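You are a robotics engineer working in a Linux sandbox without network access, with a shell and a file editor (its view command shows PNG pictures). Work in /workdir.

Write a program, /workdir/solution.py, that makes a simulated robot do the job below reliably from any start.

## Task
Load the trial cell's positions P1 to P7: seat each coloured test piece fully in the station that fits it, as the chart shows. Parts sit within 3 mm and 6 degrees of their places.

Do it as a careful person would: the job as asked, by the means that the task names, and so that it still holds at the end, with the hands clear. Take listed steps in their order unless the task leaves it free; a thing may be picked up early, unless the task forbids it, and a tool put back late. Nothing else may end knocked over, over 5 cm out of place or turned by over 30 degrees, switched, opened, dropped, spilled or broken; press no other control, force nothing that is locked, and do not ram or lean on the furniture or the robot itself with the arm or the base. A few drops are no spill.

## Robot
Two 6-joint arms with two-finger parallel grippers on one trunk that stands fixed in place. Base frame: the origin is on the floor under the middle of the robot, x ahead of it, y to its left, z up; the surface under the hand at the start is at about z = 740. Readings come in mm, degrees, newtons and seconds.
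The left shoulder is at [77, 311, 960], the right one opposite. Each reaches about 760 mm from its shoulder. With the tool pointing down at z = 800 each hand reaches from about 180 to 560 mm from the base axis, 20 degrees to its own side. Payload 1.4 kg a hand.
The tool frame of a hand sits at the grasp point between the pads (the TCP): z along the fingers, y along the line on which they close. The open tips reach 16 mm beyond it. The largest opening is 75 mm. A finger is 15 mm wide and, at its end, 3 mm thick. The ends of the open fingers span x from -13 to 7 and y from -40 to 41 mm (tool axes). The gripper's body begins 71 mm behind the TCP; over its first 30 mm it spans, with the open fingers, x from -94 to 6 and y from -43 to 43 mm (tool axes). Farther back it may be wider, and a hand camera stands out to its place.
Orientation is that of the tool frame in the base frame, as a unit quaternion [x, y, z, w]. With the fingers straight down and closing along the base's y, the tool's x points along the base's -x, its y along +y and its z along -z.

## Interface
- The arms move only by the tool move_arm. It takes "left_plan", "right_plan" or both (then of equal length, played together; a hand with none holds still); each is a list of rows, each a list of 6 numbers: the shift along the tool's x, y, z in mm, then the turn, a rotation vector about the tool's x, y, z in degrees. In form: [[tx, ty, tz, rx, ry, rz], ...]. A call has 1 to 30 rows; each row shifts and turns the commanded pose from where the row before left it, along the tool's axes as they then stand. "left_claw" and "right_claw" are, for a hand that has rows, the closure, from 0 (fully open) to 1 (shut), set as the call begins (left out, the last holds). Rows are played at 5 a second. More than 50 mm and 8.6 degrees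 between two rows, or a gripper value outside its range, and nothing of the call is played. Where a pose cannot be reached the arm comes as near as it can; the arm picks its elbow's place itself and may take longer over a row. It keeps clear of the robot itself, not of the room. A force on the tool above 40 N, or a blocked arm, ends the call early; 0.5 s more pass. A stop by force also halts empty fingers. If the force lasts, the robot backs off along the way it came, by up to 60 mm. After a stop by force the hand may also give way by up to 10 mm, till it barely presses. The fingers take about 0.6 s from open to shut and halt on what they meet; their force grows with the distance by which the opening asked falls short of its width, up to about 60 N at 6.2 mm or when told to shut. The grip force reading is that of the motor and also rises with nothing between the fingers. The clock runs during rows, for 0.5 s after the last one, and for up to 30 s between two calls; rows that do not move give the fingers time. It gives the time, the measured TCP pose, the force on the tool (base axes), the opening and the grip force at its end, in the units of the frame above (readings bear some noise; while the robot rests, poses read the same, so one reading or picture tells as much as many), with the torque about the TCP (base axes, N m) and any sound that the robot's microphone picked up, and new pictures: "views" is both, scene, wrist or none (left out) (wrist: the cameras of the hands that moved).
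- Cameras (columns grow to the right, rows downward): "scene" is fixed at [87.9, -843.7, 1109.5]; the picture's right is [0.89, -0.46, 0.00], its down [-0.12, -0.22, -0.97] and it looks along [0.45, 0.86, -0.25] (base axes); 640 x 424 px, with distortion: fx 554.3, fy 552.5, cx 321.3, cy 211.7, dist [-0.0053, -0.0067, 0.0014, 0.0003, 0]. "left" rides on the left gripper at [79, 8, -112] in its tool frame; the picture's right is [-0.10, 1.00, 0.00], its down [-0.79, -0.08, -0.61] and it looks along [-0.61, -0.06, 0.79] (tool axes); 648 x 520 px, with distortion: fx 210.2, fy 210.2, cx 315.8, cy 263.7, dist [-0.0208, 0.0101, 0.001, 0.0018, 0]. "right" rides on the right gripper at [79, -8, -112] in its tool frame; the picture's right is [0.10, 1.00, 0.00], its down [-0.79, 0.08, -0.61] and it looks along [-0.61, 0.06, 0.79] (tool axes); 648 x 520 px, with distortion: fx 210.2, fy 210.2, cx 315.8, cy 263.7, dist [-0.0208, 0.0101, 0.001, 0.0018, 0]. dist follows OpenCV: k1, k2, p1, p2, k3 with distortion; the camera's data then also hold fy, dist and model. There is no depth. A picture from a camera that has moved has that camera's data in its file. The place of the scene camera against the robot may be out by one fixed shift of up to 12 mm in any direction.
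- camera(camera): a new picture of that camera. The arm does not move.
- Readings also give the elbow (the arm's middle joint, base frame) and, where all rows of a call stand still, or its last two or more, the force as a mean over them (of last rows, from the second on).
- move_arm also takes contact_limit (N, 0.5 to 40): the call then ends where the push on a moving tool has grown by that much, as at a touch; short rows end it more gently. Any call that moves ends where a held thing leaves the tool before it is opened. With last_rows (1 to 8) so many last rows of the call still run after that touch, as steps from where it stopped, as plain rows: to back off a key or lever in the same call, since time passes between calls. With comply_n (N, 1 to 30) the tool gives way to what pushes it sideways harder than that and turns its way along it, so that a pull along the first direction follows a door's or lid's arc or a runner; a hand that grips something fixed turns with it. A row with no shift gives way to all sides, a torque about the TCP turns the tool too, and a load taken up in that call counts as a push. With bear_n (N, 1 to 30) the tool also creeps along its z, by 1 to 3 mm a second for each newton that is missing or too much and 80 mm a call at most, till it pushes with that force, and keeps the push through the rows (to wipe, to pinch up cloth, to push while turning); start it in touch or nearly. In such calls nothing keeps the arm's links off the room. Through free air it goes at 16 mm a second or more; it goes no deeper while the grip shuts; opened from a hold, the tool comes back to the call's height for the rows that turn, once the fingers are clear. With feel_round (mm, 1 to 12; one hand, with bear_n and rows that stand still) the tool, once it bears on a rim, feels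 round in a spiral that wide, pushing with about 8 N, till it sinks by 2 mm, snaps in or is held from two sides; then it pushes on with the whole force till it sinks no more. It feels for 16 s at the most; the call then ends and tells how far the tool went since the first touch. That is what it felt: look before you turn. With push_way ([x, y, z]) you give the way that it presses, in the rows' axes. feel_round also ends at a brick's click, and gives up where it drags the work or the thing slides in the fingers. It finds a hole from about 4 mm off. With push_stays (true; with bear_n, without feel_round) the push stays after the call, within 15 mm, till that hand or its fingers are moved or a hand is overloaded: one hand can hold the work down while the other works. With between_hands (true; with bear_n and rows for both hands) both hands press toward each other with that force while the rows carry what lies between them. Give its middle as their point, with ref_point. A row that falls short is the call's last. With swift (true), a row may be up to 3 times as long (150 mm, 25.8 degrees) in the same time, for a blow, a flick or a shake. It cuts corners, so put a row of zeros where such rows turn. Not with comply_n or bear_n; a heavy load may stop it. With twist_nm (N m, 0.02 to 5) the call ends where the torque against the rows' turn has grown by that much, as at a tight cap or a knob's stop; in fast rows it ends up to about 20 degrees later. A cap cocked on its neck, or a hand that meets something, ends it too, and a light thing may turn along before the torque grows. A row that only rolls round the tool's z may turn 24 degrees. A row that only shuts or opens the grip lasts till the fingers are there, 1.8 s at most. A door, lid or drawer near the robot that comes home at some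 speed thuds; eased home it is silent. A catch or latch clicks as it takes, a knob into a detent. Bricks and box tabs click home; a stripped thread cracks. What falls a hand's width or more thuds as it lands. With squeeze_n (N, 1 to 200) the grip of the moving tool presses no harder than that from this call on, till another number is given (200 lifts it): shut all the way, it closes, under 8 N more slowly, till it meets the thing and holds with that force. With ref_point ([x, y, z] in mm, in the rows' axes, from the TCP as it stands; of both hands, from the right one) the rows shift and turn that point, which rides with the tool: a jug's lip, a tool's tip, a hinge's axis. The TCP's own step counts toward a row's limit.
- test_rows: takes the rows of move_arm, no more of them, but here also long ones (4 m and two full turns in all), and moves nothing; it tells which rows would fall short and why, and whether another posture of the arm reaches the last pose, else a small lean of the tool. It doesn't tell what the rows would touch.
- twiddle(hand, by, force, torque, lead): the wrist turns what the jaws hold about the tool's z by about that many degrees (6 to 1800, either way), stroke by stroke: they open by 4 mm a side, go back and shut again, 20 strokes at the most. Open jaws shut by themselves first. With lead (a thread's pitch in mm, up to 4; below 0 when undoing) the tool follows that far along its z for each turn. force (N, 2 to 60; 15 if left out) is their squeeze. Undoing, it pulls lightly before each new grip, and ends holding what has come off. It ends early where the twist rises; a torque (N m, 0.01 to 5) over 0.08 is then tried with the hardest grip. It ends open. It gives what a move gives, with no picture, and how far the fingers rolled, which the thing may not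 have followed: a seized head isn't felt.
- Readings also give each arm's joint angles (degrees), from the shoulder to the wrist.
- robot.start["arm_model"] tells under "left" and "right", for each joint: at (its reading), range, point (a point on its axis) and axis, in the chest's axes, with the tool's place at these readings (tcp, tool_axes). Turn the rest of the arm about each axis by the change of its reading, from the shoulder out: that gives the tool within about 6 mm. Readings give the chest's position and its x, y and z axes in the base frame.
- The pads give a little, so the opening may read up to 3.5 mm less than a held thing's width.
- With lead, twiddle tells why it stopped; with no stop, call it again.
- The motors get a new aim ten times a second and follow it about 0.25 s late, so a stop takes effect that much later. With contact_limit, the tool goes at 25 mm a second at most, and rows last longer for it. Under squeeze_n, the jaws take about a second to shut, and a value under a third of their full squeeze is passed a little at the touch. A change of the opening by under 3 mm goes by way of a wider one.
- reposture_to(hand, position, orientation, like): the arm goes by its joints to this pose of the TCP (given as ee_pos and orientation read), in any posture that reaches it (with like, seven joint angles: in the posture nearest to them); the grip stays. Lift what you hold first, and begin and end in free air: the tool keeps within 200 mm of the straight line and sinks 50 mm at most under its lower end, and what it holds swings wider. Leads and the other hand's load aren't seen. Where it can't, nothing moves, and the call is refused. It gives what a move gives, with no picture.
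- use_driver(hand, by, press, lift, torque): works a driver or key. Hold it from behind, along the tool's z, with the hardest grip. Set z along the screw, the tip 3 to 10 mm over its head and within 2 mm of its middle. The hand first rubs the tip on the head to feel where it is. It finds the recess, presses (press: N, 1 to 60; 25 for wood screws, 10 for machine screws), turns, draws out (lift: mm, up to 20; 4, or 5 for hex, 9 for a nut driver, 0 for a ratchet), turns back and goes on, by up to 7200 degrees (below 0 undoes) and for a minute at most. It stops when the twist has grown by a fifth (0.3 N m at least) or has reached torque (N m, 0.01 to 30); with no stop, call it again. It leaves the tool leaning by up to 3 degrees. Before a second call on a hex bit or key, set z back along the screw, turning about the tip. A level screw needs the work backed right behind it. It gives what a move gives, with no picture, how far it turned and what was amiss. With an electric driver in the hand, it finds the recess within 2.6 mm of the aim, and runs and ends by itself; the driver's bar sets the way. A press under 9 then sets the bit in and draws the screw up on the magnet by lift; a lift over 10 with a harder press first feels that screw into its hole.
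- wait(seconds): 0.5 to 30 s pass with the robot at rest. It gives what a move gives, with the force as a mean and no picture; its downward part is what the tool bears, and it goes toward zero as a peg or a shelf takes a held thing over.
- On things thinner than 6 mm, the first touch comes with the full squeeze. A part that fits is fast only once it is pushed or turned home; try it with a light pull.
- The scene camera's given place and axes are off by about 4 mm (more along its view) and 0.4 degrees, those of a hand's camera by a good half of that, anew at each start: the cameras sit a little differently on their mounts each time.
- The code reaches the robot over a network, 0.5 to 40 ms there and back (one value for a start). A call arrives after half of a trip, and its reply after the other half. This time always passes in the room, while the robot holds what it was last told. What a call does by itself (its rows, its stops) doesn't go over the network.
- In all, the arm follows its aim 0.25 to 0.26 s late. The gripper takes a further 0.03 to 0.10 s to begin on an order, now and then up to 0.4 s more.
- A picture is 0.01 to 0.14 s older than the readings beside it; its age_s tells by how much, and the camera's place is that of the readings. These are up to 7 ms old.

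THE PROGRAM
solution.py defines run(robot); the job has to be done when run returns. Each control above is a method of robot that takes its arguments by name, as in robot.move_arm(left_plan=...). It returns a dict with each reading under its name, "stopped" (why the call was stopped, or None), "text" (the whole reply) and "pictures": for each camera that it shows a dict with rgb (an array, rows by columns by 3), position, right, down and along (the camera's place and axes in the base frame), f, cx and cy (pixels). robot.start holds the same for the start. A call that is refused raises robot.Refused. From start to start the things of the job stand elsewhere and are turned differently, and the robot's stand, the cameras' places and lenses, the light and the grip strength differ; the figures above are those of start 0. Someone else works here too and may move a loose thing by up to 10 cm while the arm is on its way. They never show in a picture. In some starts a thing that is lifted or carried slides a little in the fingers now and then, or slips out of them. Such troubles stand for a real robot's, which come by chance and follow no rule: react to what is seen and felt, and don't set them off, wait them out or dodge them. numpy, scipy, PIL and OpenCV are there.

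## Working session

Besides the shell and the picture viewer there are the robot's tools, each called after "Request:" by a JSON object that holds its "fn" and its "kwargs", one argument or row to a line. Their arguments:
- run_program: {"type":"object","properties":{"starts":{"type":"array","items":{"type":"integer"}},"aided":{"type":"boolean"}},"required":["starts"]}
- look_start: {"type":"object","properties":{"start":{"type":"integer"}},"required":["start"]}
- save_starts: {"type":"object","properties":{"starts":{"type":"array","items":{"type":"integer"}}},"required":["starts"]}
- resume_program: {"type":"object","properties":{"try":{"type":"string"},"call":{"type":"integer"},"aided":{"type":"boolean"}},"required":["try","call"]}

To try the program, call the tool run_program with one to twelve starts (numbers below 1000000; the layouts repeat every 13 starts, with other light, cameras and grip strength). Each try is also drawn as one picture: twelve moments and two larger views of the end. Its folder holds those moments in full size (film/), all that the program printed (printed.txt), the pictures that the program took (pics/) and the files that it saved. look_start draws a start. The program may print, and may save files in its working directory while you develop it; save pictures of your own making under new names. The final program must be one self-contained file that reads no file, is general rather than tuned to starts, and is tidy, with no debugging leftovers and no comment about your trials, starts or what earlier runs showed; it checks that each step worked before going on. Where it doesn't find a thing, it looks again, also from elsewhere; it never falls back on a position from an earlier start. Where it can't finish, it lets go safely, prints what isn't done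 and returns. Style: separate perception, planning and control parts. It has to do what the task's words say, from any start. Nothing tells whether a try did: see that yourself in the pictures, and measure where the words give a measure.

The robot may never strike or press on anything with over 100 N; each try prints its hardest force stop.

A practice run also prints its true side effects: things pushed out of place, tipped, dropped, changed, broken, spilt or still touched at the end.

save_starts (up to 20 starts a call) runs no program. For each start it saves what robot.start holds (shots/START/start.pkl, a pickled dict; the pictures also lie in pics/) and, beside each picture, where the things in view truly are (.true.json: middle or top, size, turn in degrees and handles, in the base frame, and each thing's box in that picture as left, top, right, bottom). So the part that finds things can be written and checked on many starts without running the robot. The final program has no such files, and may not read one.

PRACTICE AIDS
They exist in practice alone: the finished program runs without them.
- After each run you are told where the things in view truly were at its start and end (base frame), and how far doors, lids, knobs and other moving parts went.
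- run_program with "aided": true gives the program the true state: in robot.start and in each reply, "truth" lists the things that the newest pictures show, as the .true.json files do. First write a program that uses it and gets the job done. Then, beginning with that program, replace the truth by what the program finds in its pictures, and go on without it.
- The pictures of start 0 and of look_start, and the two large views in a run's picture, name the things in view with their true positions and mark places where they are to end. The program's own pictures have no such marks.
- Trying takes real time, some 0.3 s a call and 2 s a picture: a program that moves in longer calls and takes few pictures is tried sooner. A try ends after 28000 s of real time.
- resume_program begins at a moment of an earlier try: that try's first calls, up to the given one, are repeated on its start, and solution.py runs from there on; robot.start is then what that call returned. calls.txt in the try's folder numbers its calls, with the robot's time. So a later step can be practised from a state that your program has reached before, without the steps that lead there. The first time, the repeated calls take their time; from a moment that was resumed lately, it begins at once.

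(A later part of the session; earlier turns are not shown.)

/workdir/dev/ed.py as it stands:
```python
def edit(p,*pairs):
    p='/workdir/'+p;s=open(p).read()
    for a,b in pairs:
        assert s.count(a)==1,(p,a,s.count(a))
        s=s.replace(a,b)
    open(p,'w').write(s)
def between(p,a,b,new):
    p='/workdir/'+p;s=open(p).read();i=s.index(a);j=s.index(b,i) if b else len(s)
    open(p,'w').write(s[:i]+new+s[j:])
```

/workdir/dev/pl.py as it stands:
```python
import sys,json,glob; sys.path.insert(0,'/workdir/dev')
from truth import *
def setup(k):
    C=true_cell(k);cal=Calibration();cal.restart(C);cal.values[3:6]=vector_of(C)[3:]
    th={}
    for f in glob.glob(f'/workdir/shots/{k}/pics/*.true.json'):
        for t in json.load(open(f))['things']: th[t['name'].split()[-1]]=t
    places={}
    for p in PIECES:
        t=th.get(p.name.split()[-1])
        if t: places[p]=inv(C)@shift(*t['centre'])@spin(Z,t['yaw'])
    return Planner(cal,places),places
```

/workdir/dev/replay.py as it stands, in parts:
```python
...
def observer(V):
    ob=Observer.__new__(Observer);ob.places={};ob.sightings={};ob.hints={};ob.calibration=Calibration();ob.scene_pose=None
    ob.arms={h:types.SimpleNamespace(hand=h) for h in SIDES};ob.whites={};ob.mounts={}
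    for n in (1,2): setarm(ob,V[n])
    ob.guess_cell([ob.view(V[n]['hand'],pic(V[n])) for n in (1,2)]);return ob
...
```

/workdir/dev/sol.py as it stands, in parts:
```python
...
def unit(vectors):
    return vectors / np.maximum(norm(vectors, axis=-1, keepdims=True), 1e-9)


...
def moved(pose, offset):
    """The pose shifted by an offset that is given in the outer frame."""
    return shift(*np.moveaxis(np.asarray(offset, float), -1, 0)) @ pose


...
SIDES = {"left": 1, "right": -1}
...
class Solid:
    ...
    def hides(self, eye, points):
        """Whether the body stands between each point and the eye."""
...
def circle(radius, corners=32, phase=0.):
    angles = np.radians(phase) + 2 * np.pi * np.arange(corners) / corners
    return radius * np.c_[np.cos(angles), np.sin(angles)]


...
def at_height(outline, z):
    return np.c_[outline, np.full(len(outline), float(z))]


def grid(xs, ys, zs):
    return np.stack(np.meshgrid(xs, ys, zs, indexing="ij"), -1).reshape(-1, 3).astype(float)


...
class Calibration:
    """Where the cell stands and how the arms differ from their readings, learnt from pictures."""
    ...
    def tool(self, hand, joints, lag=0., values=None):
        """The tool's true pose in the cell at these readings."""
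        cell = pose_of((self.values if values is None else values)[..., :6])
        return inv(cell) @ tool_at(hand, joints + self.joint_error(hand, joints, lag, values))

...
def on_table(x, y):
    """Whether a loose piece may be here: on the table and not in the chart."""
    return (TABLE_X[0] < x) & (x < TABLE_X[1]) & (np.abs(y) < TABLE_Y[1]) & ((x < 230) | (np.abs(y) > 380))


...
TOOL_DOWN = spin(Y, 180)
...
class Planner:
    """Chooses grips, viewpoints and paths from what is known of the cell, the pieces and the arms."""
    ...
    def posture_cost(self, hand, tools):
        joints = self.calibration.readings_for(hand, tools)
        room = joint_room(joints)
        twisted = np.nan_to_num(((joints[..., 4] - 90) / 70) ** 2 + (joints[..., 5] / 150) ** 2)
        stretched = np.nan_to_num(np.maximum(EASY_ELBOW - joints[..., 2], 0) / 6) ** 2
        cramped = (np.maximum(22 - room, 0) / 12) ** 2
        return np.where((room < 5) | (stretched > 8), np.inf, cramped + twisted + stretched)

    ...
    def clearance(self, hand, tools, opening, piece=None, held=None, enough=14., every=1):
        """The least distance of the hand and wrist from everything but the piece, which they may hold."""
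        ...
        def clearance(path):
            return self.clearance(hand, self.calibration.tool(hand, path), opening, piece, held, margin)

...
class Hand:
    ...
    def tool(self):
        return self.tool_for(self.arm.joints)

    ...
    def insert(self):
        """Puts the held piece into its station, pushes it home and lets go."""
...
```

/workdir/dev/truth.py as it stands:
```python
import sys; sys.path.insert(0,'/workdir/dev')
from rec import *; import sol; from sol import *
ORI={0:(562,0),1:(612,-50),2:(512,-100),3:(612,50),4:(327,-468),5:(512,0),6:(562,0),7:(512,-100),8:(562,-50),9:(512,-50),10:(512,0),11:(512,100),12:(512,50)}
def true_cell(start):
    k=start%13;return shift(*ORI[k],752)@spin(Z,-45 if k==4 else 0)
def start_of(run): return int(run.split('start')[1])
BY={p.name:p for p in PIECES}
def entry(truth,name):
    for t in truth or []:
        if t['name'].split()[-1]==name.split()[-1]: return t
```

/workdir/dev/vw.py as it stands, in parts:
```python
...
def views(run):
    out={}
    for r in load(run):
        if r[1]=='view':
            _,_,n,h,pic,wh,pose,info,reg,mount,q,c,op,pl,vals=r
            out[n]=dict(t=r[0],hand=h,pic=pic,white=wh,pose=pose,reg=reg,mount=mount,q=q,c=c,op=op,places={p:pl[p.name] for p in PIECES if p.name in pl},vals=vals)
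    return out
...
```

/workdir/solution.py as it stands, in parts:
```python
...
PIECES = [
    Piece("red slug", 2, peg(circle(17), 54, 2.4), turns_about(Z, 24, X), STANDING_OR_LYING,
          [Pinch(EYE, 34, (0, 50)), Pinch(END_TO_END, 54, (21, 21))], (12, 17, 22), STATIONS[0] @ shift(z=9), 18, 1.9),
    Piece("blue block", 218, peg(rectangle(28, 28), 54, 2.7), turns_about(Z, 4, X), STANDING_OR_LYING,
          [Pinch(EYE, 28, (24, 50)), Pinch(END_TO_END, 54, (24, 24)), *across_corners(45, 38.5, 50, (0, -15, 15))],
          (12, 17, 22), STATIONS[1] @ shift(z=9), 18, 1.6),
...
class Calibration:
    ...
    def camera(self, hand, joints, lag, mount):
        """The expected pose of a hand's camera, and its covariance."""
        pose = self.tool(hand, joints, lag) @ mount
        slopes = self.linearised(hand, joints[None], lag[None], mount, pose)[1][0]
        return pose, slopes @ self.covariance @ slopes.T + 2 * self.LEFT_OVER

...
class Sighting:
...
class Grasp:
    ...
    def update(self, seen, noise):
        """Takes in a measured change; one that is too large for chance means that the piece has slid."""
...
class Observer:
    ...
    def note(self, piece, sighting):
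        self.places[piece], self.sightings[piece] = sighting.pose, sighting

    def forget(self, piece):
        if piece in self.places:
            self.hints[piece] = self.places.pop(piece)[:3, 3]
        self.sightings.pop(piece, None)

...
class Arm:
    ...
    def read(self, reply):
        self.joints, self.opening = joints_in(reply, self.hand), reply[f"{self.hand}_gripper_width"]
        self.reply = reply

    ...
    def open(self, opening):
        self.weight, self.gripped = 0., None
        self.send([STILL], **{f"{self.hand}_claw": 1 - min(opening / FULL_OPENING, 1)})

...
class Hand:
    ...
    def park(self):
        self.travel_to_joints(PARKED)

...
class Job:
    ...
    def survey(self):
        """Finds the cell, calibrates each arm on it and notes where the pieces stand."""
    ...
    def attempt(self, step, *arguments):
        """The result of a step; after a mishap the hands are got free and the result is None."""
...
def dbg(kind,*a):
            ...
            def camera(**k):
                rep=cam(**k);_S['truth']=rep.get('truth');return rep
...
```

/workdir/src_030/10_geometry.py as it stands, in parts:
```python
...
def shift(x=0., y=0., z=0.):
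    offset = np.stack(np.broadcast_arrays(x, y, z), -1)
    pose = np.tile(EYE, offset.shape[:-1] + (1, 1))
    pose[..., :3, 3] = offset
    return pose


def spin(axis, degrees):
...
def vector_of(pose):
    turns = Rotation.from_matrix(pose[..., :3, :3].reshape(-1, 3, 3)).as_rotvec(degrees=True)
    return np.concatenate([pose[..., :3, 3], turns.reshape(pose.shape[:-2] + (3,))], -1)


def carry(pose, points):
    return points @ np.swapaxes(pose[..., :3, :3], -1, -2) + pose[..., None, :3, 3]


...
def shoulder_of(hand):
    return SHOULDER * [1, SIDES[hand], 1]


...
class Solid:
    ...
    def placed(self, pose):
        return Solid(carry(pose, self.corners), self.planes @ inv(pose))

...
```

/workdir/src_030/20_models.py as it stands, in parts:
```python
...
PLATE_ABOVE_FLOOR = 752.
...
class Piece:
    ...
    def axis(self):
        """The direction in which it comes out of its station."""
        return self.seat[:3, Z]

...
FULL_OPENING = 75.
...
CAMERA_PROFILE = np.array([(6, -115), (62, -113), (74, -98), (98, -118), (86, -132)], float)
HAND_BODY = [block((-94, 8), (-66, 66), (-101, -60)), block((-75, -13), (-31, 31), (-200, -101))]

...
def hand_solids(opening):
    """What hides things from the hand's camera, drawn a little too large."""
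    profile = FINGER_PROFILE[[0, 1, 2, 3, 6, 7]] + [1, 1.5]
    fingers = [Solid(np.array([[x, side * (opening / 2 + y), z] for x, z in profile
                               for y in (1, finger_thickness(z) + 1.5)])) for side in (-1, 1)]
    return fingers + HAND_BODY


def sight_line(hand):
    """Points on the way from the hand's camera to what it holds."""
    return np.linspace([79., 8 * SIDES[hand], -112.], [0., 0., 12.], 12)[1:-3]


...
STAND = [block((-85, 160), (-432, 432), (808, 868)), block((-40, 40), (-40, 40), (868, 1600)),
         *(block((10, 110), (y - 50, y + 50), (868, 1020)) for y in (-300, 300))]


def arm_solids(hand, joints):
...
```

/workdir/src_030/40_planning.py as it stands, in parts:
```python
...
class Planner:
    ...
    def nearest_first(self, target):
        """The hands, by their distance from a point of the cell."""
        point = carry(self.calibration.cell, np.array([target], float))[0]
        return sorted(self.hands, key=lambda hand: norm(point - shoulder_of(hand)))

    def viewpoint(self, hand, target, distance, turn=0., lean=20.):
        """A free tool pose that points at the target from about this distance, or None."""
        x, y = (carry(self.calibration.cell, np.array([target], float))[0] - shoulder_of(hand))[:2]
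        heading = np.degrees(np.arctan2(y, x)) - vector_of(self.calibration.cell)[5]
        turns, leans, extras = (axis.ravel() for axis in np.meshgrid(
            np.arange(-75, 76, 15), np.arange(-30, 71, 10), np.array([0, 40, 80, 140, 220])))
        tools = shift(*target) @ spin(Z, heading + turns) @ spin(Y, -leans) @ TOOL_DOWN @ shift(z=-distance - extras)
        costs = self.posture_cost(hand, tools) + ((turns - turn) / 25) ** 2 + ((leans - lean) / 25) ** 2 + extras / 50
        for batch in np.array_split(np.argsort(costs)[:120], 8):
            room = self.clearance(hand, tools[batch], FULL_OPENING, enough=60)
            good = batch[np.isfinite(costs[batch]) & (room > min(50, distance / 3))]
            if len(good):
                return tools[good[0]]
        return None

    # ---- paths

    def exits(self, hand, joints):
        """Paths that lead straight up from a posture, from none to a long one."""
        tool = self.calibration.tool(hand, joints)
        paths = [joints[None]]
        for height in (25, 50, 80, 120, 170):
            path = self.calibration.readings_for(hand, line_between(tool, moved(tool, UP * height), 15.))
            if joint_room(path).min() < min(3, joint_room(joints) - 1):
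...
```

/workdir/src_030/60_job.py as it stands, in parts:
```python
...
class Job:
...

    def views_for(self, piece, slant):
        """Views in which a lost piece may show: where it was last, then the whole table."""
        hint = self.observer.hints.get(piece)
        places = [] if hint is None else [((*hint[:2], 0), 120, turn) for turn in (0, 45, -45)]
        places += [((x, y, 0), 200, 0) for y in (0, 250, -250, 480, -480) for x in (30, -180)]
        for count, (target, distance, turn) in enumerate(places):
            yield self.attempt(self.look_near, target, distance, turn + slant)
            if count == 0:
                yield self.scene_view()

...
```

```bash
cd /workdir && grep -l "not where it was\|has moved\|no longer where" runs/02[7-9]*/printed.txt runs/030*/printed.txt | while read f; do echo $f $(grep -h "not where it was\|has moved\|no longer where" $f | sort | uniq -c | tr '\n' ';'); done; cat dev/hooks.py | head -150
```

```text
runs/027_start53/printed.txt 1 the green bush is not where it was;
runs/028_start68/printed.txt 1 the blue block is not where it was;
runs/029_start79/printed.txt 6 the purple key is no longer where it was;
runs/030_start95/printed.txt 1 the white link is not where it was;
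import os,pickle,time,atexit,traceback
cv2.setNumThreads(1)
np.set_printoptions(precision=1,suppress=True,linewidth=170)
_S=dict(t=0,n=0,log=[],views=0,robot=None)
def _out(*a):
    with open('log.txt','a') as f: print(f"{_S['t']:6.1f}",*a,file=f)
def _rec(*a):
    with open('rec.pkl','ab') as f: pickle.dump((_S['t'],)+a,f)
def _crop(view,piece,pose,tag):
    """pose: piece in cell"""
    uv=view.project(pose[None,:3,3])[0];r=int(np.clip(55*view.focal[0]/max(norm(pose[:3,3]-view.pose[:3,3]),60),25,90))
    k=300/(2*r);M=np.array([[k,0,150-k*uv[0]],[0,k,150-k*uv[1]]])
    im=cv2.warpAffine(view.image,M,(300,300),flags=cv2.INTER_CUBIC).clip(0,255);im=(255*(im/255)**.7).astype(np.uint8)
    for shape,P,col in((CELL,EYE,(0,255,255)),(piece.shape,pose,(0,255,0) if piece.hue!=135 else (255,0,0))):
        pts=shape.edges_seen_from((inv(P)@view.pose)[:3,3])[0];loc=carry(inv(view.pose)@P,pts);ok=view.shows(loc)
        for s in list(view.robot)+([x.placed(inv(view.pose)@pose) for x in piece.shape.solids] if shape is CELL else []): ok&=~s.hides(np.zeros(3),loc)
        for p in view.pixels(loc[ok])*k+M[:,2]:
            if np.abs(p).max()<400: cv2.circle(im,tuple((p*8).astype(int)),4,col,-1,cv2.LINE_AA,3)
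    cv2.putText(im,f"{_S['views']} {tag}",(3,14),0,.45,(255,255,0));os.makedirs('dbg',exist_ok=True)
    _S['n']+=1;cv2.imwrite(f"dbg/{_S['n']:03d}_v{_S['views']}_{tag.split()[0]}_{piece.name.split()[-1]}.jpg",im[...,::-1])
def _truth(piece):
    for t in _S.get('truth') or []:
        if t['name'].split()[-1]==piece.name.split()[-1]: return f"T{t['centre']} y{t['yaw']} t{t['tilt']}"
    return ''
def dbg(kind,*a):
    if kind=='start':
        r=_S['robot']=a[0]
        if 'truth' in r.start:
            cam=r.camera
            def camera(**k):
                rep=cam(**k);_S['truth']=rep.get('truth');return rep
            try: r.camera=camera
            except Exception as e: _out('nohook',e)
        return
    if kind in('fit','slid'):
        _S[kind]=a[0];return
    if _S['robot'] is None: return
    if kind=='sent':
        arm=a[0];_S['t']=arm.reply['t']
        _rec('sent',arm.hand,arm.joints,arm.command,arm.reply[arm.hand+'_wrist_force'],arm.reply[arm.hand+'_moment'],arm.weight,arm.opening)
        if arm.reply['stopped']: _out('STOP',arm.reply['text'][:400])
    elif kind=='anchor':
        if a[0].reply.get('stopped'): _out('NOTE anchor stopped',a[0].reply['stopped'])
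    elif kind=='mount': _out('mount',vector_of(a[0].change),round(a[0].quality,2))
    elif kind=='view':
        ob,hand,view,fit,exp,pic=a;_S['views']+=1;arm=ob.arms[hand];fit=_S['fit']
        _out(f"v{_S['views']} {hand[0]} q{fit.quality:.2f} n{fit.count}",vector_of(fit.change),'' if view.registered else 'UNREG')
        _rec('view',_S['views'],hand,{**{k:v for k,v in pic.items() if k!='rgb'},'png':cv2.imencode('.png',pic['rgb'])[1]},ob.whites[hand],exp@inv(fit.change) if view.registered else exp,fit.information,view.registered,ob.mounts[hand],arm.joints,arm.command,arm.opening,{p.name:v for p,v in ob.places.items()},ob.calibration.values)
    elif kind=='spot':
        view,piece,s=a
        if s is not None and s.grain<1.1: _crop(view,piece,s.pose,f'spot {s.score:.2f}');_out('  spot',piece.name,f'{s.score:.2f}',vector_of(s.pose));_rec('spot',_S['views'],piece.name,s.pose,s.score)
    elif kind=='track':
        view,piece,s=a;_crop(view,piece,s.pose,f'track {s.score:.2f}');_out('  track',piece.name,f'{s.score:.2f}',vector_of(s.pose),_truth(piece));_rec('track',_S['views'],piece.name,s.pose,s.score)
    elif kind=='held':
        ob,view,hand,piece,g,fit=a;slid=_S.pop('slid',None);g=held=g.pose;q=fit.quality;change=fit.change;P=view.pose@inv(ob.mounts[hand])@held
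        _crop(view,piece,P,f'held {q:.2f}');_out(f'  held q{q:.2f} chg',vector_of(change),'SLID' if slid else '',P[:3,3],_truth(piece));_rec('held',_S['views'],piece.name,held,g,q,slid,_S.get('truth'))
    elif kind=='station':
        view,piece,s=a;pose,q=(s.pose,s.score) if s else (piece.seat,0);_crop(view,piece,pose,f'station {q:.2f}');_out('  STATION',piece.name,f'q{q:.2f} g{view.grain(pose):.1f}',piece.off_seat(pose),_truth(piece));_rec('station',_S['views'],piece.name,pose,q)
    elif kind=='follow':
        arm,aim,ways=a;_rec('follow',arm.hand,aim,ways,arm.joints,arm.command,arm.weight,arm.gripped)
    elif kind=='shake':
        arm,q,st,f=a;_rec('shake',arm.hand,q,st,f,arm.joints,arm.command,arm.weight,arm.droop.copy())
    elif kind=='tap':
        arm,ch,tp,bf=a;_rec('tap',arm.hand,ch,tp,bf,arm.joints,arm.command)
    elif kind=='swing':
        arm,an,bf=a;_rec('swing',arm.hand,an,bf,arm.joints,arm.command,arm.weight)
    elif kind=='pick': _out('  pick',a[0].name,f'h{a[1]:.0f}',a[2])
    elif kind=='gripped':
        hand,piece,plan,before=a;_out('GRIP',piece.name,hand.arm.opening,'want',plan.pinch.width,'at',before[:3,3]);_rec('gripped',piece.name,before,hand.arm.opening)
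    elif kind in('line_up','inside','lowered','pressed'): _out(' ',kind,a[1],'F',a[0].arm.reply[a[0].name+'_wrist_force']);_rec(kind,a[0].piece.name,a[1])
    elif kind=='located':
        views,piece,pose,score,_=a;_out('NOTE located',piece.name,f'{score:.2f}',pose[:3,3],pose[2,:3],len(views),_truth(piece));_rec('located',piece.name,pose,score,_S.get('truth'))
        for v in views: _crop(v,piece,pose,f'located {score:.2f}')
    elif kind=='glimpses':
        if a[1]: _out('NOTE glimpses',a[0],np.array(a[1])[:,:2].round().tolist())
    elif kind=='MISHAP':
        _out('MISHAP',a[0])
        if not isinstance(a[0],Mishap): _out('NOTE',traceback.format_exc())
    elif kind=='blocker':
        if a[0]: _out('NOTE blocker',a[0].name)
    elif kind=='plan':
        job,piece,plan=a;_out('PLAN',piece.name,plan.hand,f'lean {np.degrees(np.arccos(-plan.tool[2,2])):.0f} w{plan.pinch.width:.0f}+{plan.pinch.room:.0f} c{plan.cost:.1f}',plan.tool[:3,3],'->',None if plan.goal is None else plan.goal[:3,3])
    elif kind=='surveyed':
        j=a[0];c=j.observer.calibration;_out('cell',c.values[:6],'L',c.values[6:15],'R',c.values[21:30])
        for p,s in j.observer.sightings.items(): _out('  ',p.name,(c.cell@s.pose)[:3,3],f'{s.score:.2f} {s.grain:.1f}')
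    else: _out(kind,*a)

_DROP=None
if _DROP:
    _follow=Arm.follow;_tj=Hand.travel_to_joints;_S['dropped']={}
    def _travel(self,joints,margin=TRAVEL_CLEARANCE):
        p=self.piece
        if p is not None and _S['dropped'].get(p,0)<_DROP.get('each',1) and np.abs(joints-self.arm.joints).max()>10:
            self.trim=np.zeros(6);self.arm.anchor()
            path=self.planner.carrying_route(self.name,self.arm.joints,joints,self.arm.opening,p,self.held)
            path=resampled(path,norm(np.diff(self.calibration.tool(self.name,path)[:,:3,3],axis=0),axis=1),np.linspace(0,1,100))
            M=(self.calibration.tool(self.name,path)@self.held)[:,:3,3]
            over=np.flatnonzero(PLATE.distance(at_height(M[:,:2],0))<10);over=over[over>2]
            if len(over):
                k=int(np.random.default_rng().choice(over));_S['dropped'][p]=_S['dropped'].get(p,0)+1
                self.arm.follow(path[:k+1],.4);g=self.arm.gripped
                _out('NOTE inject drop',p.name,(self.tool@self.held)[:3,3])
                self.arm.open(g+4);self.arm.send([STILL]*3);self.arm.gripped=g;self.arm.grip()
        return _tj(self,joints,margin)
    Hand.travel_to_joints=_travel
    _load=Job.load;_S['loaded']=set()
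    def _ld(self,piece):
        if piece not in _S['loaded'] and PIECES.index(piece) in _DROP.get('only',range(7)): _S['loaded'].add(piece);_load(self,piece)
    Job.load=_ld
    _vf=Job.views_for
    def _views(self,piece,slant):
        for n,v in enumerate(_vf(self,piece,slant)):
            _out('  truth',piece.name,_truth(piece));_rec('truth',piece.name,_S.get('truth'))
            yield v
            if n>=_DROP.get('views',99): return
    Job.views_for=_views
```

```bash
cd /workdir && cat > dev/a42.py <<'EOF'
import sys; sys.path.insert(0,'/workdir/dev')
from pl import *
for k in range(13):
    pl,places=setup(k);C=pl.calibration.cell
    out=[]
    for p,P in places.items():
        m=(C@P)[:3,3];dx=max(m[0]-160,0);dy=max(abs(m[1])-432,0)
        out.append(f"{p.name.split()[-1]}({m[0]:.0f},{m[1]:.0f})d{np.hypot(dx,dy):.0f}")
    print(k,' '.join(out))
EOF
OPENBLAS_NUM_THREADS=1 python3 dev/a42.py; python3 dev/sm.py 029 79 | tail -40
```

```text
0 slug(585,316)d425 block(574,-347)d414 bush(561,-435)d401 plug(382,240)d222 shaft(471,339)d311 key(709,290)d549 link(435,-307)d275
1 slug(557,193)d397 block(725,-440)d565 bush(423,-309)d263 plug(452,394)d292 shaft(476,228)d316 key(777,229)d617 link(488,-116)d328
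2 slug(425,162)d265 block(376,-229)d216 bush(337,-498)d189 plug(491,307)d331 shaft(574,280)d414 key(591,170)d431 link(582,-540)d436
3 slug(471,85)d311 block(583,-366)d423 bush(473,-193)d313 plug(517,137)d357 shaft(514,262)d354 key(413,391)d253 link(495,-22)d335
4 slug(341,-171)d181 block(101,-693)d261 bush(230,-740)d316 plug(655,-257)d495 shaft(606,-72)d446 key(558,-146)d398 link(104,-496)d64
5 slug(652,311)d492 block(520,-314)d360 bush(426,-277)d266 plug(481,404)d321 shaft(458,327)d298 key(547,436)d387 link(507,-455)d348
6 slug(555,353)d395 block(740,-330)d580 bush(357,-285)d197 plug(529,247)d369 shaft(378,115)d218 key(608,397)d448 link(581,-278)d421
7 slug(486,353)d326 block(511,-392)d351 bush(666,-398)d506 plug(532,205)d372 shaft(397,275)d237 key(651,186)d491 link(400,-211)d240
8 slug(547,204)d387 block(704,-349)d544 bush(508,-494)d353 plug(411,187)d251 shaft(476,348)d316 key(579,320)d419 link(399,-282)d239
9 slug(459,203)d299 block(547,-393)d387 bush(457,-376)d297 plug(610,205)d450 shaft(409,-13)d249 key(450,270)d290 link(624,-506)d470
10 slug(541,295)d381 block(613,-246)d453 bush(517,-279)d357 plug(538,359)d378 shaft(588,446)d428 key(405,362)d245 link(458,-385)d298
11 slug(483,390)d323 block(541,-323)d381 bush(329,-305)d169 plug(326,297)d166 shaft(403,300)d243 key(348,150)d188 link(356,73)d196
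12 slug(504,293)d344 block(566,-324)d406 bush(532,-417)d372 plug(349,140)d189 shaft(306,379)d146 key(412,308)d252 link(449,-213)d289
 199 bush r l40 w34+24 c0.9 h~p G32.9 uu L-0 19 4 -0 in(-0.2 0.0 -0.1)  Sbu.92(-0.2)
 276 plug l l45 w26+24 c1.8 h~p G25.4 uuu L0 7 0 in(0.4 0.5 0.8)  Spl.77(0.2)
 343 shaft l l45 w30+24 c17.4 h~p G29.4 uu L0 8 -0 in(-0.9 0.3 0.3)  Ssh.94(0.2 r-0 0.6])
 401 key l l60 w44+12 c24.0 RELAY hp G15.3 
   !!419.2 MISHAP the jaws did not close on the purple key
      S-
 430 key l l65 w16+24 c18.0 RELAY 
 437 key l l60 w16+24 c16.9 RELAY 
 441 key l l65 w16+24 c14.9 RELAY h
   !!456.1 MISHAP the purple key is no longer where it was
      S-
 467 key l l65 w16+24 c17.4 RELAY h
   !!480.8 MISHAP the purple key is no longer where it was
      S-
 491 key l l65 w16+24 c18.6 RELAY h
   !!501.9 MISHAP the purple key is no longer where it was
      S-
 513 key l l65 w16+24 c18.3 RELAY h
   !!527.9 MISHAP the purple key is no longer where it was
      S-
 539 key l l65 w16+24 c16.7 RELAY h
   !!556.2 MISHAP the purple key is no longer where it was
      S-
 566 key l l65 w16+24 c18.4 RELAY 
 572 key l l60 w16+24 c17.0 RELAY 
 577 key l l65 w16+24 c15.1 RELAY h
   !!586.1 MISHAP the purple key is no longer where it was
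      S-
 597 key l l65 w16+24 c18.6 RELAY hp G15.0 [slid 1 1 -6 0 -0 0]u L1 1
 665 key r l55 w44+24 c2.8 hp G43.7 uuu L1 13 0 in(-0.2 -0.6 1.2)  Ske.86(1.1)
 726 link r l30 w24+24 c4.3 hp G23.5 u L-3 4 -0 in(0.4 -0.5 0.1)  Sli.89(-0.0) Ssl.90(0.3) Sbl.92(1.2) Sbu.79(-0.4) Ssh.97(-0.1 r2 0.2]) Sli.78(0.3) Spl.92(-0.1) Ske.93(0.6)
 close on the purple key
the purple key is no longer where it was
the purple key is no longer where it was
the purple key is no longer where it was
the purple key is no longer where it was
the purple key is no longer where it was
the purple key is no longer where it was
All seven pieces are seated.
```

```bash
cd /workdir && sed -n 1,235p src/10_geometry.py | grep -n "def \|^class \|^[A-Z_, ]* = " ; sed -n '/^class Solid/,/^class Shape/p' src/10_geometry.py src/20_models.py | head -90; cat > dev/a43.py <<'EOF'
import sys; sys.path.insert(0,'/workdir/dev')
from vw import *
V=views('030_start95');d=V[78]
cal=Calibration();cal.values=d['vals'];places=dict(d['places']);pl=Planner(cal,places)
hand='right';stand=STAND[0].placed(inv(cal.cell));mount=d['mount']
for target in ((-165,-88,0),(-190,-100,0),(-215,-130,0)):
  for distance in (110,):
    x, y = (carry(cal.cell, np.array([target], float))[0] - shoulder_of(hand))[:2]
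    heading = np.degrees(np.arctan2(y, x)) - vector_of(cal.cell)[5]
    turns, leans, extras = (axis.ravel() for axis in np.meshgrid(np.arange(-180, 180, 15), np.arange(-60, 71, 10), np.array([0, 40, 80, 140, 220])))
    tools = shift(*target) @ spin(Z, heading + turns) @ spin(Y, -leans) @ TOOL_DOWN @ shift(z=-distance - extras)
    c=pl.posture_cost(hand,tools);ok=np.isfinite(c)
    room=np.full(len(c),-1.);room[ok]=pl.clearance(hand,tools[ok],75.,enough=60)
    eyes=(tools@mount)[:,:3,3]
    gap=stand.distance(np.linspace(eyes,target,30)).min(0)
    print(target,'heading',heading,ok.sum(),(room>37).sum())
    for k in np.flatnonzero((room>37)&(gap>8)): print('  ',turns[k],leans[k],extras[k],c[k].round(1),gap[k].round(),eyes[k].round(),norm(eyes[k]-target).round())
EOF
OPENBLAS_NUM_THREADS=1 python3 dev/a43.py | head -120
```

```text
21:X, Y, Z = range(3)
22:EYE = np.eye(4)
23:UP = np.array([0., 0., 1.])
26:def unit(vectors):
30:def dot(a, b):
34:def ramp(value, zero, one):
39:def shift(x=0., y=0., z=0.):
46:def spin(axis, degrees):
55:def pose_of(vector):
64:def vector_of(pose):
69:def carry(pose, points):
73:def moved(pose, offset):
78:def changed(pose, change):
84:def line_between(start, end, step=8.):
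91:def way_across(way, axis):
96:def spread(*deviations):
100:def with_slopes(function, values, step=.01):
107:def least_squares(slopes, wanted, noise, freedom):
113:def random_search(misfit, centres, draws, kept, first_spread, spreads):
124:SIDES = {"left": 1, "right": -1}
125:JOINT_RANGE = np.array([[-148, -88, 22, -88, 2, -118], [173, 118, 175, 88, 178, 118]], float)
126:PARKED = np.array([-33., 6., 93., 81., 90., -32.])
127:SHOULDER, SHOULDER_OUT = np.array([60., 300., 960.]), 20.
128:UPPER_ARM, FOREARM, FOREARM_RISE, WRIST_LINK = 264., 245., 60., 74.
129:WRIST_TO_TOOL = shift(166.3, 0, -44) @ spin(Y, 90)
132:def other_hand(hand):
136:def shoulder_of(hand):
140:def arm_frames(hand, joints):
150:def tool_at(hand, joints):
154:def joints_for(hand, tool):
175:def joint_room(joints):
181:class Solid:
184:    def __init__(self, corners, planes=None):
192:    def placed(self, pose):
195:    def distance(self, points):
199:    def hides(self, eye, points):
215:def circle(radius, corners=32, phase=0.):
220:def rectangle(length, width, cut=0.):
226:def at_height(outline, z):
230:def grid(xs, ys, zs):
234:def block(xs, ys, zs):
class Solid:
    """A convex body, given by points that span it."""

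    def __init__(self, corners, planes=None):
        if planes is None:
            planes = np.unique(ConvexHull(corners).equations.round(4), axis=0)
        self.corners, self.planes = corners, planes
        self.low, self.high = corners.min(0), corners.max(0)
        self.middle = (self.low + self.high) / 2
        self.radius = norm(corners - self.middle, axis=1).max()

    def placed(self, pose):
        return Solid(carry(pose, self.corners), self.planes @ inv(pose))

    def distance(self, points):
        """A lower bound of the distance from the body; below 0 inside it."""
        return (points @ self.planes[:, :3].T + self.planes[:, 3]).max(-1)

    def hides(self, eye, points):
        """Whether the body stands between each point and the eye."""
        length = norm(eye - points, axis=1)
        way, toward = (eye - points) / length[:, None], self.middle - points
        nearest = np.clip(dot(toward, way), 0, length)[:, None] * way
        hidden = norm(toward - nearest, axis=1) < self.radius
        if hidden.any():
            slope = way[hidden] @ self.planes[:, :3].T
            slope[np.abs(slope) < 1e-9] = 1e-9
            meet = -(points[hidden] @ self.planes[:, :3].T + self.planes[:, 3]) / slope
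            enter = np.where(slope < 0, meet, 0).max(1)
            leave = np.minimum(np.where(slope > 0, meet, np.inf).min(1), length[hidden])
            hidden[hidden] = leave > np.maximum(enter, 1.5)
        return hidden


def circle(radius, corners=32, phase=0.):
    angles = np.radians(phase) + 2 * np.pi * np.arange(corners) / corners
    return radius * np.c_[np.cos(angles), np.sin(angles)]


def rectangle(length, width, cut=0.):
    a, b = length / 2, width / 2
    half = [[a, cut - b], [a, b - cut], [a - cut, b], [cut - a, b]] if cut else [[a, -b], [a, b]]
    return np.vstack([half, -np.array(half)])


def at_height(outline, z):
    return np.c_[outline, np.full(len(outline), float(z))]


def grid(xs, ys, zs):
    return np.stack(np.meshgrid(xs, ys, zs, indexing="ij"), -1).reshape(-1, 3).astype(float)


def block(xs, ys, zs):
    return Solid(grid(xs, ys, zs))


# ========================================================================================== models

CREASE, CONTOUR, BRIGHT_INSIDE, BRIGHT_LINE = range(4)


class Shape:
(-165, -88, 0) heading -7.555994793490548 453 22
(-190, -100, 0) heading -15.16752599452716 441 11
(-215, -130, 0) heading -35.014821579516585 418 9
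```

```bash
cd /workdir && cat dev/ed.py dev/build.py && cat > /tmp/e1.py <<'EOF'
import sys; sys.path.insert(0,'/workdir/dev')
from ed import *
edit('/workdir/src/20_models.py',
('''def sight_line(hand):
    """Points on the way from the hand's camera to what it holds."""
    return np.linspace([79., 8 * SIDES[hand], -112.], [0., 0., 12.], 12)[1:-3]
''','''def eye_of(hand):
    return np.array([79., 8 * SIDES[hand], -112.])


def sight_line(hand):
    """Points on the way from the hand's camera to what it holds."""
    return np.linspace(eye_of(hand), [0., 0., 12.], 12)[1:-3]
'''),
('''HAND_BODY = [''','''CAMERA_AXIS, CAMERA_FIELD = np.array([-.61, 0., .79]), np.cos(np.radians(50))
HAND_BODY = ['''))
between('/workdir/src/40_planning.py','    def viewpoint(self','    # ---- paths','''    def in_sight(self, hand, tools, target):
        """Whether the hand's camera sees a piece at the target from these poses, past the fingers and the stand."""
        eye, seen = eye_of(hand), np.ones(len(tools), bool)
        eyes, stand = carry(tools, eye[None])[:, 0], STAND[0].placed(inv(self.calibration.cell))
        for point in target + at_height(circle(25, 4), 5):
            local = carry(inv(tools), point[None])[:, 0]
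            hidden = [solid.hides(eye, local) for solid in hand_solids(FULL_OPENING)] + [stand.hides(point, eyes)]
            seen &= (unit(local - eye) @ CAMERA_AXIS > CAMERA_FIELD) & ~np.any(hidden, 0)
        return seen

    def viewpoint(self, hand, target, distance, turn=0., lean=20.):
        """A free tool pose that points at the target from about this distance, or else beside it; or None."""
        x, y = (carry(self.calibration.cell, np.array([target], float))[0] - shoulder_of(hand))[:2]
        heading = np.degrees(np.arctan2(y, x)) - vector_of(self.calibration.cell)[5]
        turns, leans, extras = grid(np.arange(-75, 76, 15), np.arange(-30, 71, 10), (0, 40, 80, 140, 220)).T
        pointing = shift(*target) @ spin(Z, heading + turns) @ spin(Y, -leans) @ TOOL_DOWN @ shift(z=-distance - extras)
        for asides in (np.zeros((1, 2)), np.vstack([circle(80, 8), circle(160, 12)])):
            tools = moved(pointing, at_height(asides, 0)[:, None]).reshape(-1, 4, 4)
            costs = np.tile(((turns - turn) / 25) ** 2 + ((leans - lean) / 25) ** 2, len(asides))
            costs += norm(carry(tools, eye_of(hand)[None])[:, 0] - target, axis=1) / 50
            costs += np.where(self.in_sight(hand, tools, target), self.posture_cost(hand, tools), np.inf)
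            for batch in np.array_split(np.argsort(costs)[:120 * len(asides)], 8 * len(asides)):
                batch = batch[np.isfinite(costs[batch])]
                if len(batch):
                    good = batch[self.clearance(hand, tools[batch], FULL_OPENING, enough=60) > min(50, distance / 3)]
                    if len(good):
                        return tools[good[0]]
        return None

''')
EOF
python3 /tmp/e1.py; python3 dev/build.py none; cat > dev/a44.py <<'EOF'
import sys,time; sys.path.insert(0,'/workdir/dev')
from vw import *
V=views('030_start95');d=V[78]
cal=Calibration();cal.values=d['vals'];places=dict(d['places']);pl=Planner(cal,places)
rim=np.array([(145,y,740.) for y in range(-420,421,120)]+[(x,s*417,740.) for x in (40,-70) for s in (-1,1)])
T=carry(inv(cal.cell),rim);T=T[on_table(T[:,0],T[:,1])];T[:,2]=0
for target in ((-165,-88,10),*T):
  for hand in pl.nearest_first(target):
    for turn,lean in ((0,0),(50,25),(-50,25)):
        t=time.time();tool=pl.viewpoint(hand,target,110,turn,lean);t=time.time()-t
        eye=None if tool is None else carry(tool,eye_of(hand)[None])[0]
        print(np.round(target),hand,turn,'%.1fs'%t,None if tool is None else (eye.round(),norm(eye-target).round(),tool[:3,2]))
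EOF
OPENBLAS_NUM_THREADS=1 python3 dev/a44.py
```

```text
def edit(p,*pairs):
    p='/workdir/'+p;s=open(p).read()
    for a,b in pairs:
        assert s.count(a)==1,(p,a,s.count(a))
        s=s.replace(a,b)
    open(p,'w').write(s)
def between(p,a,b,new):
    p='/workdir/'+p;s=open(p).read();i=s.index(a);j=s.index(b,i) if b else len(s)
    open(p,'w').write(s[:i]+new+s[j:])
"""python3 dev/build.py [final] : src/*.py -> solution.py (dev: with hooks) and dev/sol.py"""
import glob,sys,re
src=''.join(open(f).read() for f in sorted(glob.glob('/workdir/src/*.py')))
dev=src+'\n\n'+open('/workdir/dev/hooks.py').read()
open('/workdir/dev/sol.py','w').write(dev)
if 'final' in sys.argv: open('/workdir/solution.py','w').write(''.join(l for l in src.splitlines(True) if not l.strip().startswith('dbg(')))
elif 'dev' in sys.argv: open('/workdir/solution.py','w').write(dev.replace('_DROP=None','_DROP='+(sys.argv[2] if len(sys.argv)>2 else 'None')))Traceback (most recent call last):
  File "/tmp/e1.py", line 3, in <module>
    edit('/workdir/src/20_models.py',
    ~~~~^^^^^^^^^^^^^^^^^^^^^^^^^^^^^
    ('''def sight_line(hand):
    ^^^^^^^^^^^^^^^^^^^^^^^^^
    ...<10 lines>...
    ('''HAND_BODY = [''','''CAMERA_AXIS, CAMERA_FIELD = np.array([-.61, 0., .79]), np.cos(np.radians(50))
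    ^^^^^^^^^^^^^^^^^^^^^^^^^^^^^^^^^^^^^^^^^^^^^^^^^^^^^^^^^^^^^^^^^^^^^^^^^^^^^^^^^^^^^^^^^^^^^^^^^^^^^
    HAND_BODY = ['''))
    ^^^^^^^^^^^^^^^^^^
  File "/workdir/dev/ed.py", line 2, in edit
    p='/workdir/'+p;s=open(p).read()
                      ~~~~^^^
FileNotFoundError: [Errno 2] No such file or directory: '/workdir//workdir/src/20_models.py'
Traceback (most recent call last):
  File "/workdir/dev/a44.py", line 11, in <module>
    eye=None if tool is None else carry(tool,eye_of(hand)[None])[0]
                                             ^^^^^^
NameError: name 'eye_of' is not defined
```

```bash
cd /workdir && sed -i "s#'/workdir/src/#'src/#g" /tmp/e1.py && python3 /tmp/e1.py; python3 dev/build.py none; OPENBLAS_NUM_THREADS=1 python3 dev/a44.py
```

```text
[-165  -88   10] right 0 0.2s (array([-232.,  153.,  163.]), np.float64(294.0), array([ 0.4, -0.3, -0.9]))
[-165  -88   10] right 50 0.2s (array([-112., -292.,  192.]), np.float64(278.0), array([ 0.2,  0.3, -0.9]))
[-165  -88   10] right -50 0.2s (array([-89.,  93., 197.]), np.float64(272.0), array([ 0.2, -0.5, -0.9]))
[-165  -88   10] left 0 0.0s (array([-294.,  279.,  234.]), np.float64(449.0), array([ 0.3, -0.7, -0.6]))
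[-165  -88   10] left 50 0.0s (array([-294.,  279.,  234.]), np.float64(449.0), array([ 0.3, -0.7, -0.6]))
[-165  -88   10] left -50 0.0s (array([-186.,  212.,   93.]), np.float64(312.0), array([ 0.1, -0.9, -0.5]))
[-156.  -98.    0.] right 0 0.2s (array([-148., -270.,  222.]), np.float64(281.0), array([ 0.,  0., -1.]))
[-156.  -98.    0.] right 50 0.2s (array([-110., -297.,  182.]), np.float64(273.0), array([ 0.2,  0.3, -0.9]))
[-156.  -98.    0.] right -50 0.2s (array([-126.,   79.,  222.]), np.float64(286.0), array([ 0.3, -0.4, -0.9]))
[-156.  -98.    0.] left 0 0.0s (array([-284.,  270.,  224.]), np.float64(449.0), array([ 0.3, -0.7, -0.6]))
[-156.  -98.    0.] left 50 0.0s (array([-284.,  270.,  224.]), np.float64(449.0), array([ 0.3, -0.7, -0.6]))
[-156.  -98.    0.] left -50 0.0s (array([-284.,  270.,  224.]), np.float64(449.0), array([ 0.3, -0.7, -0.6]))
[-239.  -11.    0.] right 0 0.1s (array([-198.,  162.,  232.]), np.float64(292.0), array([-0.4, -0.2, -0.9]))
[-239.  -11.    0.] right 50 0.1s (array([-83.,  33., 232.]), np.float64(283.0), array([ 0. , -0.2, -1. ]))
[-239.  -11.    0.] right -50 0.1s (array([-291.,  199.,  182.]), np.float64(282.0), array([ 0.3, -0.2, -0.9]))
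[-239.  -11.    0.] left 0 0.0s (array([-265.,  281.,  227.]), np.float64(371.0), array([ 0.1, -0.6, -0.8]))
[-239.  -11.    0.] left 50 0.0s (array([-376.,  353.,  224.]), np.float64(449.0), array([ 0.3, -0.7, -0.6]))
[-239.  -11.    0.] left -50 0.0s (array([-265.,  281.,  227.]), np.float64(371.0), array([ 0.1, -0.6, -0.8]))
[-322.   76.    0.] right 0 0.2s (array([-145.,   86.,  222.]), np.float64(284.0), array([-0.,  0., -1.]))
[-322.   76.    0.] right 50 0.1s (array([-117.,  131.,  182.]), np.float64(279.0), array([-0.3,  0.2, -0.9]))
[-322.   76.    0.] right -50 0.1s (array([-279.,  245.,  232.]), np.float64(290.0), array([-0.5, -0.2, -0.9]))
[-322.   76.    0.] left 0 0.0s (array([-358.,  367.,  227.]), np.float64(371.0), array([ 0.1, -0.6, -0.8]))
[-322.   76.    0.] left 50 0.0s (array([-471.,  435.,  224.]), np.float64(449.0), array([ 0.3, -0.7, -0.6]))
[-322.   76.    0.] left -50 0.0s (array([-286.,  328.,  181.]), np.float64(312.0), array([-0.1, -0.6, -0.8]))
[-234. -168.    0.] right 0 0.1s (array([-103., -251.,  236.]), np.float64(282.0), array([-0. ,  0.3, -0.9]))
[-234. -168.    0.] right 50 0.1s (array([-321., -373.,  153.]), np.float64(270.0), array([ 0.5,  0.2, -0.9]))
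[-234. -168.    0.] right -50 0.1s (array([-24., -83., 153.]), np.float64(273.0), array([-0.2, -0.4, -0.9]))
[-234. -168.    0.] left 0 0.0s (array([-675., -138.,   77.]), np.float64(449.0), array([ 0.9, -0. , -0.3]))
[-234. -168.    0.] left 50 0.0s (array([-675., -138.,   77.]), np.float64(449.0), array([ 0.9, -0. , -0.3]))
[-234. -168.    0.] left -50 0.0s (array([-204.,  273.,   77.]), np.float64(449.0), array([-0. , -0.9, -0.3]))
[-314. -244.    0.] right 0 0.1s (array([ -97., -196.,  182.]), np.float64(287.0), array([-0.2, -0.3, -0.9]))
[-314. -244.    0.] right 50 0.1s (array([-433., -371.,  244.]), np.float64(300.0), array([ 0.2, -0.1, -1. ]))
[-314. -244.    0.] right -50 0.1s (array([-125., -279.,  182.]), np.float64(264.0), array([-0.3, -0.2, -0.9]))
[-314. -244.    0.] left 0 0.0s (array([-688.,  -48.,  153.]), np.float64(449.0), array([ 0.8, -0.4, -0.5]))
[-314. -244.    0.] left 50 0.0s (array([-658., -165.,  113.]), np.float64(371.0), array([ 0.8, -0.2, -0.5]))
[-314. -244.    0.] left -50 0.0s (array([-688.,  -48.,  153.]), np.float64(449.0), array([ 0.8, -0.4, -0.5]))
```

```bash
cd /workdir && cat > /tmp/e2.py <<'EOF'
import sys; sys.path.insert(0,'/workdir/dev')
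from ed import *
between('src/60_job.py','    def views_for(self','        for count, (target','''    def views_for(self, piece, slant):
        """Views in which a lost piece may show: where it was last, then the whole table."""
        hint = self.observer.hints.get(piece)
        places = [] if hint is None else [((*hint[:2], 0), 120, turn) for turn in (0, 45, -45)]
        places += [(target, 200, 0) for target in self.planner.search_targets(hint)]
''')
edit('src/40_planning.py',('''    def in_sight(self''','''    def search_targets(self, hint):
        """Points that cover the table, also under the rim of the robot's stand; those near a hint first."""
        under_rim = carry(inv(self.calibration.cell), at_height(STAND_RIM, PLATE_ABOVE_FLOOR))
        targets = [*grid((30, -180), (0, 250, -250, 480, -480), [0]), *under_rim[on_table(*under_rim.T[:2])]]
        return targets if hint is None else sorted(targets, key=lambda target: norm(target - hint))

    def in_sight(self'''))
edit('src/20_models.py',('''for y in (-300, 300))]
''','''for y in (-300, 300))]
STAND_RIM = np.array([(x, side * y) for x, y in ((145, 110), (145, 270), (145, 415), (0, 415)) for side in (-1, 1)])
'''))
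EOF
python3 /tmp/e2.py; grep -n "MISHAP" runs/030_start95/log.txt | head -2; grep -n "" runs/030_start95/calls.txt | awk '$0 ~ /55[0-9]\./' | head -20; cat src/50_control.py
```

```text
90: 208.2 MISHAP the right hand has lost its piece
186: 403.5 MISHAP the right arm was stopped: stopped in row 9 (right hand): the held thing left the tool; the commanded pose is now the measured one
309:309 550.6 s move_arm
310:310 553.1 s move_arm
311:311 553.1 s camera
312:312 554.5 s reposture_to
313:313 558.5 s move_arm
314:314 559.5 s move_arm
315:315 559.5 s camera
817:817 1550.1 s move_arm
818:818 1550.8 s reposture_to
819:819 1555.8 s move_arm
820:820 1556.5 s move_arm
821:821 1556.5 s camera
822:822 1559.3 s reposture_to


# ========================================================================================= control

STIFFNESS = np.array([1400., 1400., 1400., 700., 175., 175.])   # N mm per degree
FRICTION = np.array([.45, 1.47, .88, .93, .82, .78])  # how far a command must lead each joint to keep it going
SHAKE = np.array([1.22, 1.22, -1.25, 1.13, 1.22, 1.03])   # the lead that starts it, in parts of that
SHOULDER_ONLY, WRIST_ONLY = np.array([0, 1, 0, 0, 0, 0]), np.array([0, 0, 0, 1, 1, 1])
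TAP_GAIN = np.array([1, 1, 1, .55, .4, .33])          # turn of a joint per degree by which a tap exceeds its friction
CREEP = .9      # a joint that gives this much under taps on others is not commanded as it is taken to be
ASTRAY = 1.7    # a joint this far from its aim is held back, or its command is not what it is taken for
STILL = [0.] * 6


def resampled(path, costs, parts):
    """Points at these fractions of a path, measured by the costs of its steps."""
    way = np.r_[0, np.cumsum(costs + 1e-9)]
    return np.stack([np.interp(parts * way[-1], way, column) for column in path.T], -1)


def pose_from(position, quaternion):
    return pose_of(np.r_[position, Rotation.from_quat(quaternion).as_rotvec(degrees=True)])


def joints_in(reply, hand):
    """The joint angles that best fit both the rounded angles and the noisy pose of a reply."""
    tool = pose_from(reply[f"{hand}_ee_pos"], reply[f"{hand}_orientation"])
    joints = np.delete(reply[f"{hand}_joint angles"], 2)
    miss, slopes = with_slopes(lambda trials: vector_of(inv(tool) @ tool_at(hand, trials)), joints)
    return joints - least_squares(slopes, miss, [.15] * 3 + [.07] * 3, [.03] * 6)


class Arm:
    """One soft arm, driven by its joint readings against the friction in its joints."""

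    def __init__(self, robot, hand):
        self.robot, self.hand = robot, hand
        self.droop = np.array([0, .25, .3, 0, 0, 0])       # where the joints come to rest, from the command
        self.taps = np.tile([1., 1., 1., 1.3, 1.05, 1.], (2, 1))   # the least tap that turns each joint, either way
        self.weight, self.gripped = 0., None               # of the held piece, and the opening on it
        self.read(robot.start)
        self.anchor()

    @property
    def lag(self):
        return np.clip(self.joints - self.command, -2 * FRICTION, 2 * FRICTION)

    @property
    def has_lost(self):
        return self.gripped is not None and self.opening < self.gripped / 2

    def bend(self, joints, force):
        """How far the joints give under a force on the tool (N, base axes)."""
        slopes = with_slopes(lambda trials: tool_at(self.hand, trials)[..., :3, 3], joints)[1]
        return np.degrees(force @ slopes) / STIFFNESS

    def friction(self, joints):
        """The joints' friction, which grows with the load on them."""
        loads = np.ones(joints.shape)
        loads[..., 1:3] = gravity_levers(self.hand, joints)[..., :2]
        return FRICTION * np.maximum(loads, .6) + .17 * np.abs(self.bend(joints, self.weight * UP))

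    def rest_command(self, joints):
        """The command under which the joints stand at these angles with no help from friction."""
        return joints - self.droop - self.bend(joints, -self.weight * UP)

    # ---- talking to the robot

    def read(self, reply):
        self.joints, self.opening = joints_in(reply, self.hand), reply[f"{self.hand}_gripper_width"]
        self.reply = reply

    def anchor(self):
        """Sets the commanded pose, which the robot does not tell and a stop changes, to a known one."""
        for _ in range(2):
            position, joints = self.reply[f"{self.hand}_ee_pos"], self.reply[f"{self.hand}_joint angles"]
            turn = np.round(self.reply[f"{self.hand}_orientation"], 2).tolist()
            self.commanded = pose_from(position, turn)
            with suppress(self.robot.Refused):
                self.read(self.robot.reposture_to(hand=self.hand, position=position, orientation=turn, like=joints))
            dbg("anchor", self)
            if not self.reply["stopped"]:
                break
        self.command = joints_for(self.hand, self.commanded)

    def send(self, rows, **options):
        for first in range(0, len(rows), 30):
            self.read(self.robot.move_arm(**{f"{self.hand}_plan": rows[first:first + 30]}, **options))
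            dbg("sent", self)
            if self.reply["stopped"]:
                raise Mishap(f"the {self.hand} arm was stopped: {self.reply['stopped']}")
        if self.has_lost:
            raise Mishap(f"the {self.hand} hand has lost its piece")

    def play(self, commands):
        """Sends joint commands, one a row. The robot keeps two decimals of a row, so these are summed."""
        commands = np.clip(commands, JOINT_RANGE[0] - [0, 0, 4, 0, 0, 0], JOINT_RANGE[1])
        rows = []
        for aim in tool_at(self.hand, commands):
            start = self.commanded
            change = vector_of(inv(start) @ aim)
            count = int(max(norm(change[:3]) / 49, norm(change[3:]) / 8.4)) + 1
            for part in range(1, count + 1):
                rows.append(vector_of(inv(self.commanded) @ start @ pose_of(change * part / count)).round(2).tolist())
                self.commanded = self.commanded @ pose_of(rows[-1])
        self.command = commands[-1]
        self.send(rows)

    # ---- moving against friction

    def follow(self, path, speed=1.):
        """Goes along a joint path, with the commands leading by what friction takes; tells whether it arrived."""
        steps = np.diff(tool_at(self.hand, path)[:, :3, 3], axis=0)
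        costs = np.maximum(norm(steps, axis=1) / 30, norm(np.diff(path, axis=0), axis=1) / 5.5) / speed
        count = int(costs.sum()) + 4
        pace = np.minimum(np.minimum(np.arange(count) + 1, np.arange(count)[::-1] + .5), 3)
        aims = resampled(path, costs, np.r_[0, np.cumsum(pace)] / pace.sum())
        ways = np.clip(np.diff(aims, axis=0) / (.03 * pace[:, None]), -1, 1)
        commands = self.rest_command(aims[1:]) + ways * self.friction(aims[1:])
        self.play(np.vstack([commands, commands[-1]]))
        dbg("follow", self, path, ways[-1])
        arrived = np.abs(self.joints - path[-1]).max() < ASTRAY
        if not arrived:
            dbg("NOTE astray", self.joints - path[-1])
            self.anchor()
        return arrived

    def shake(self, joints, strengths, force=0 * UP):
        """Stays at these joint angles, or presses from them, with a shake that frees the joints from friction."""
        beats = np.r_[strengths * (-1) ** (np.arange(len(strengths)) // 2), 0]
        self.play(self.rest_command(joints) + self.bend(joints, force) + beats[:, None] * SHAKE * self.friction(joints))
        dbg("shake", self, joints, strengths, force)

    def settle(self, joints):
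        """Comes to rest at these joint angles, in free air."""
        self.shake(joints, np.linspace(1.25, .55, 12))
        if np.abs(self.joints - joints).max() < ASTRAY:
            self.droop = np.clip(self.droop + .25 * np.clip(self.joints - joints, -.6, .6), -1, 1)
        else:
            dbg("NOTE astray in settle", self.joints - joints)
            self.anchor()

    def tap(self, change):
        """Turns the wrist joints a little by one short pulse, and learns how hard a pulse must be."""
        change = np.clip(change, -.6, .6) * WRIST_ONLY * (np.abs(change) > .05)
        way, before, rest = np.sign(change), self.joints, self.rest_command(self.joints)
        which = (way > 0).astype(int), np.arange(6)
        self.play(np.array([rest + way * self.taps[which] + change / TAP_GAIN, rest + change]))
        dbg("tap", self, change, self.taps[which], before)
        short = np.clip(.6 * way * (before + change - self.joints) / TAP_GAIN, -.4, .4)
        self.taps[which] = np.clip(self.taps[which] + short, .5, 2.2)

    def swing(self, angle):
        """Turns the shoulder alone, slowly; friction holds the other joints as they are."""
        aims = self.joints + np.linspace(0, angle, int(abs(angle) / .35) + 3)[:, None] * SHOULDER_ONLY
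        self.play(self.rest_command(aims) + np.sign(angle) * self.friction(aims) * SHOULDER_ONLY)
        dbg("swing", self, angle, aims[0])

    def relax(self, joints, force):
        """Stops bearing the piece, and shakes off the strain that friction keeps in the arm, all but this force."""
        self.weight = 0.
        self.shake(joints, np.linspace(1., .3, 8), force)

    def open(self, opening):
        self.weight, self.gripped = 0., None
        self.send([STILL], **{f"{self.hand}_claw": 1 - min(opening / FULL_OPENING, 1)})

    def grip(self):
        self.send([STILL], **{f"{self.hand}_claw": 1.})

    def picture(self):
        return self.robot.camera(camera=self.hand)["pictures"][self.hand]
```

```bash
cd /workdir && cat > dev/t_resume.py <<'EOF'

class _Proxy:
    def __init__(s, r):
        s._r = r
        start = dict(r.wait(seconds=.5)); pics = {}
        for c in ('scene', 'left', 'right'): pics.update(r.camera(camera=c)['pictures'])
        s.start = {**start, 'pictures': pics}
    def __getattr__(s, k): return getattr(s._r, k)
def run(robot):
    p = _Proxy(robot); dbg('start', p)
    job = Job(p); job.survey()
    for q in PIECES[:6]: job.observer.note(q, Sighting(q.seat, 1., 1.))
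    link = PIECES[6]; job.observer.forget(link); job.observer.hints[link] = np.array([-132., -181., -1.])
    _BODY_
EOF
python3 dev/build.py dev && python3 - <<'EOF'
t=open('/workdir/dev/t_resume.py').read().replace('_BODY_','''for target in ((-156,-98,0),(-165,-88,10)):
        for distance,turn,lean in ((200,0,20),(110,0,0),(110,50,25),(110,-50,25),(110,25,25),(110,-25,25)):
            v=job.attempt(job.look_near,target,distance,turn,lean)
    for h in job.hands.values(): h.park()''')
open('/workdir/solution.py','a').write(t)
EOF
```

```text
(no output)
```

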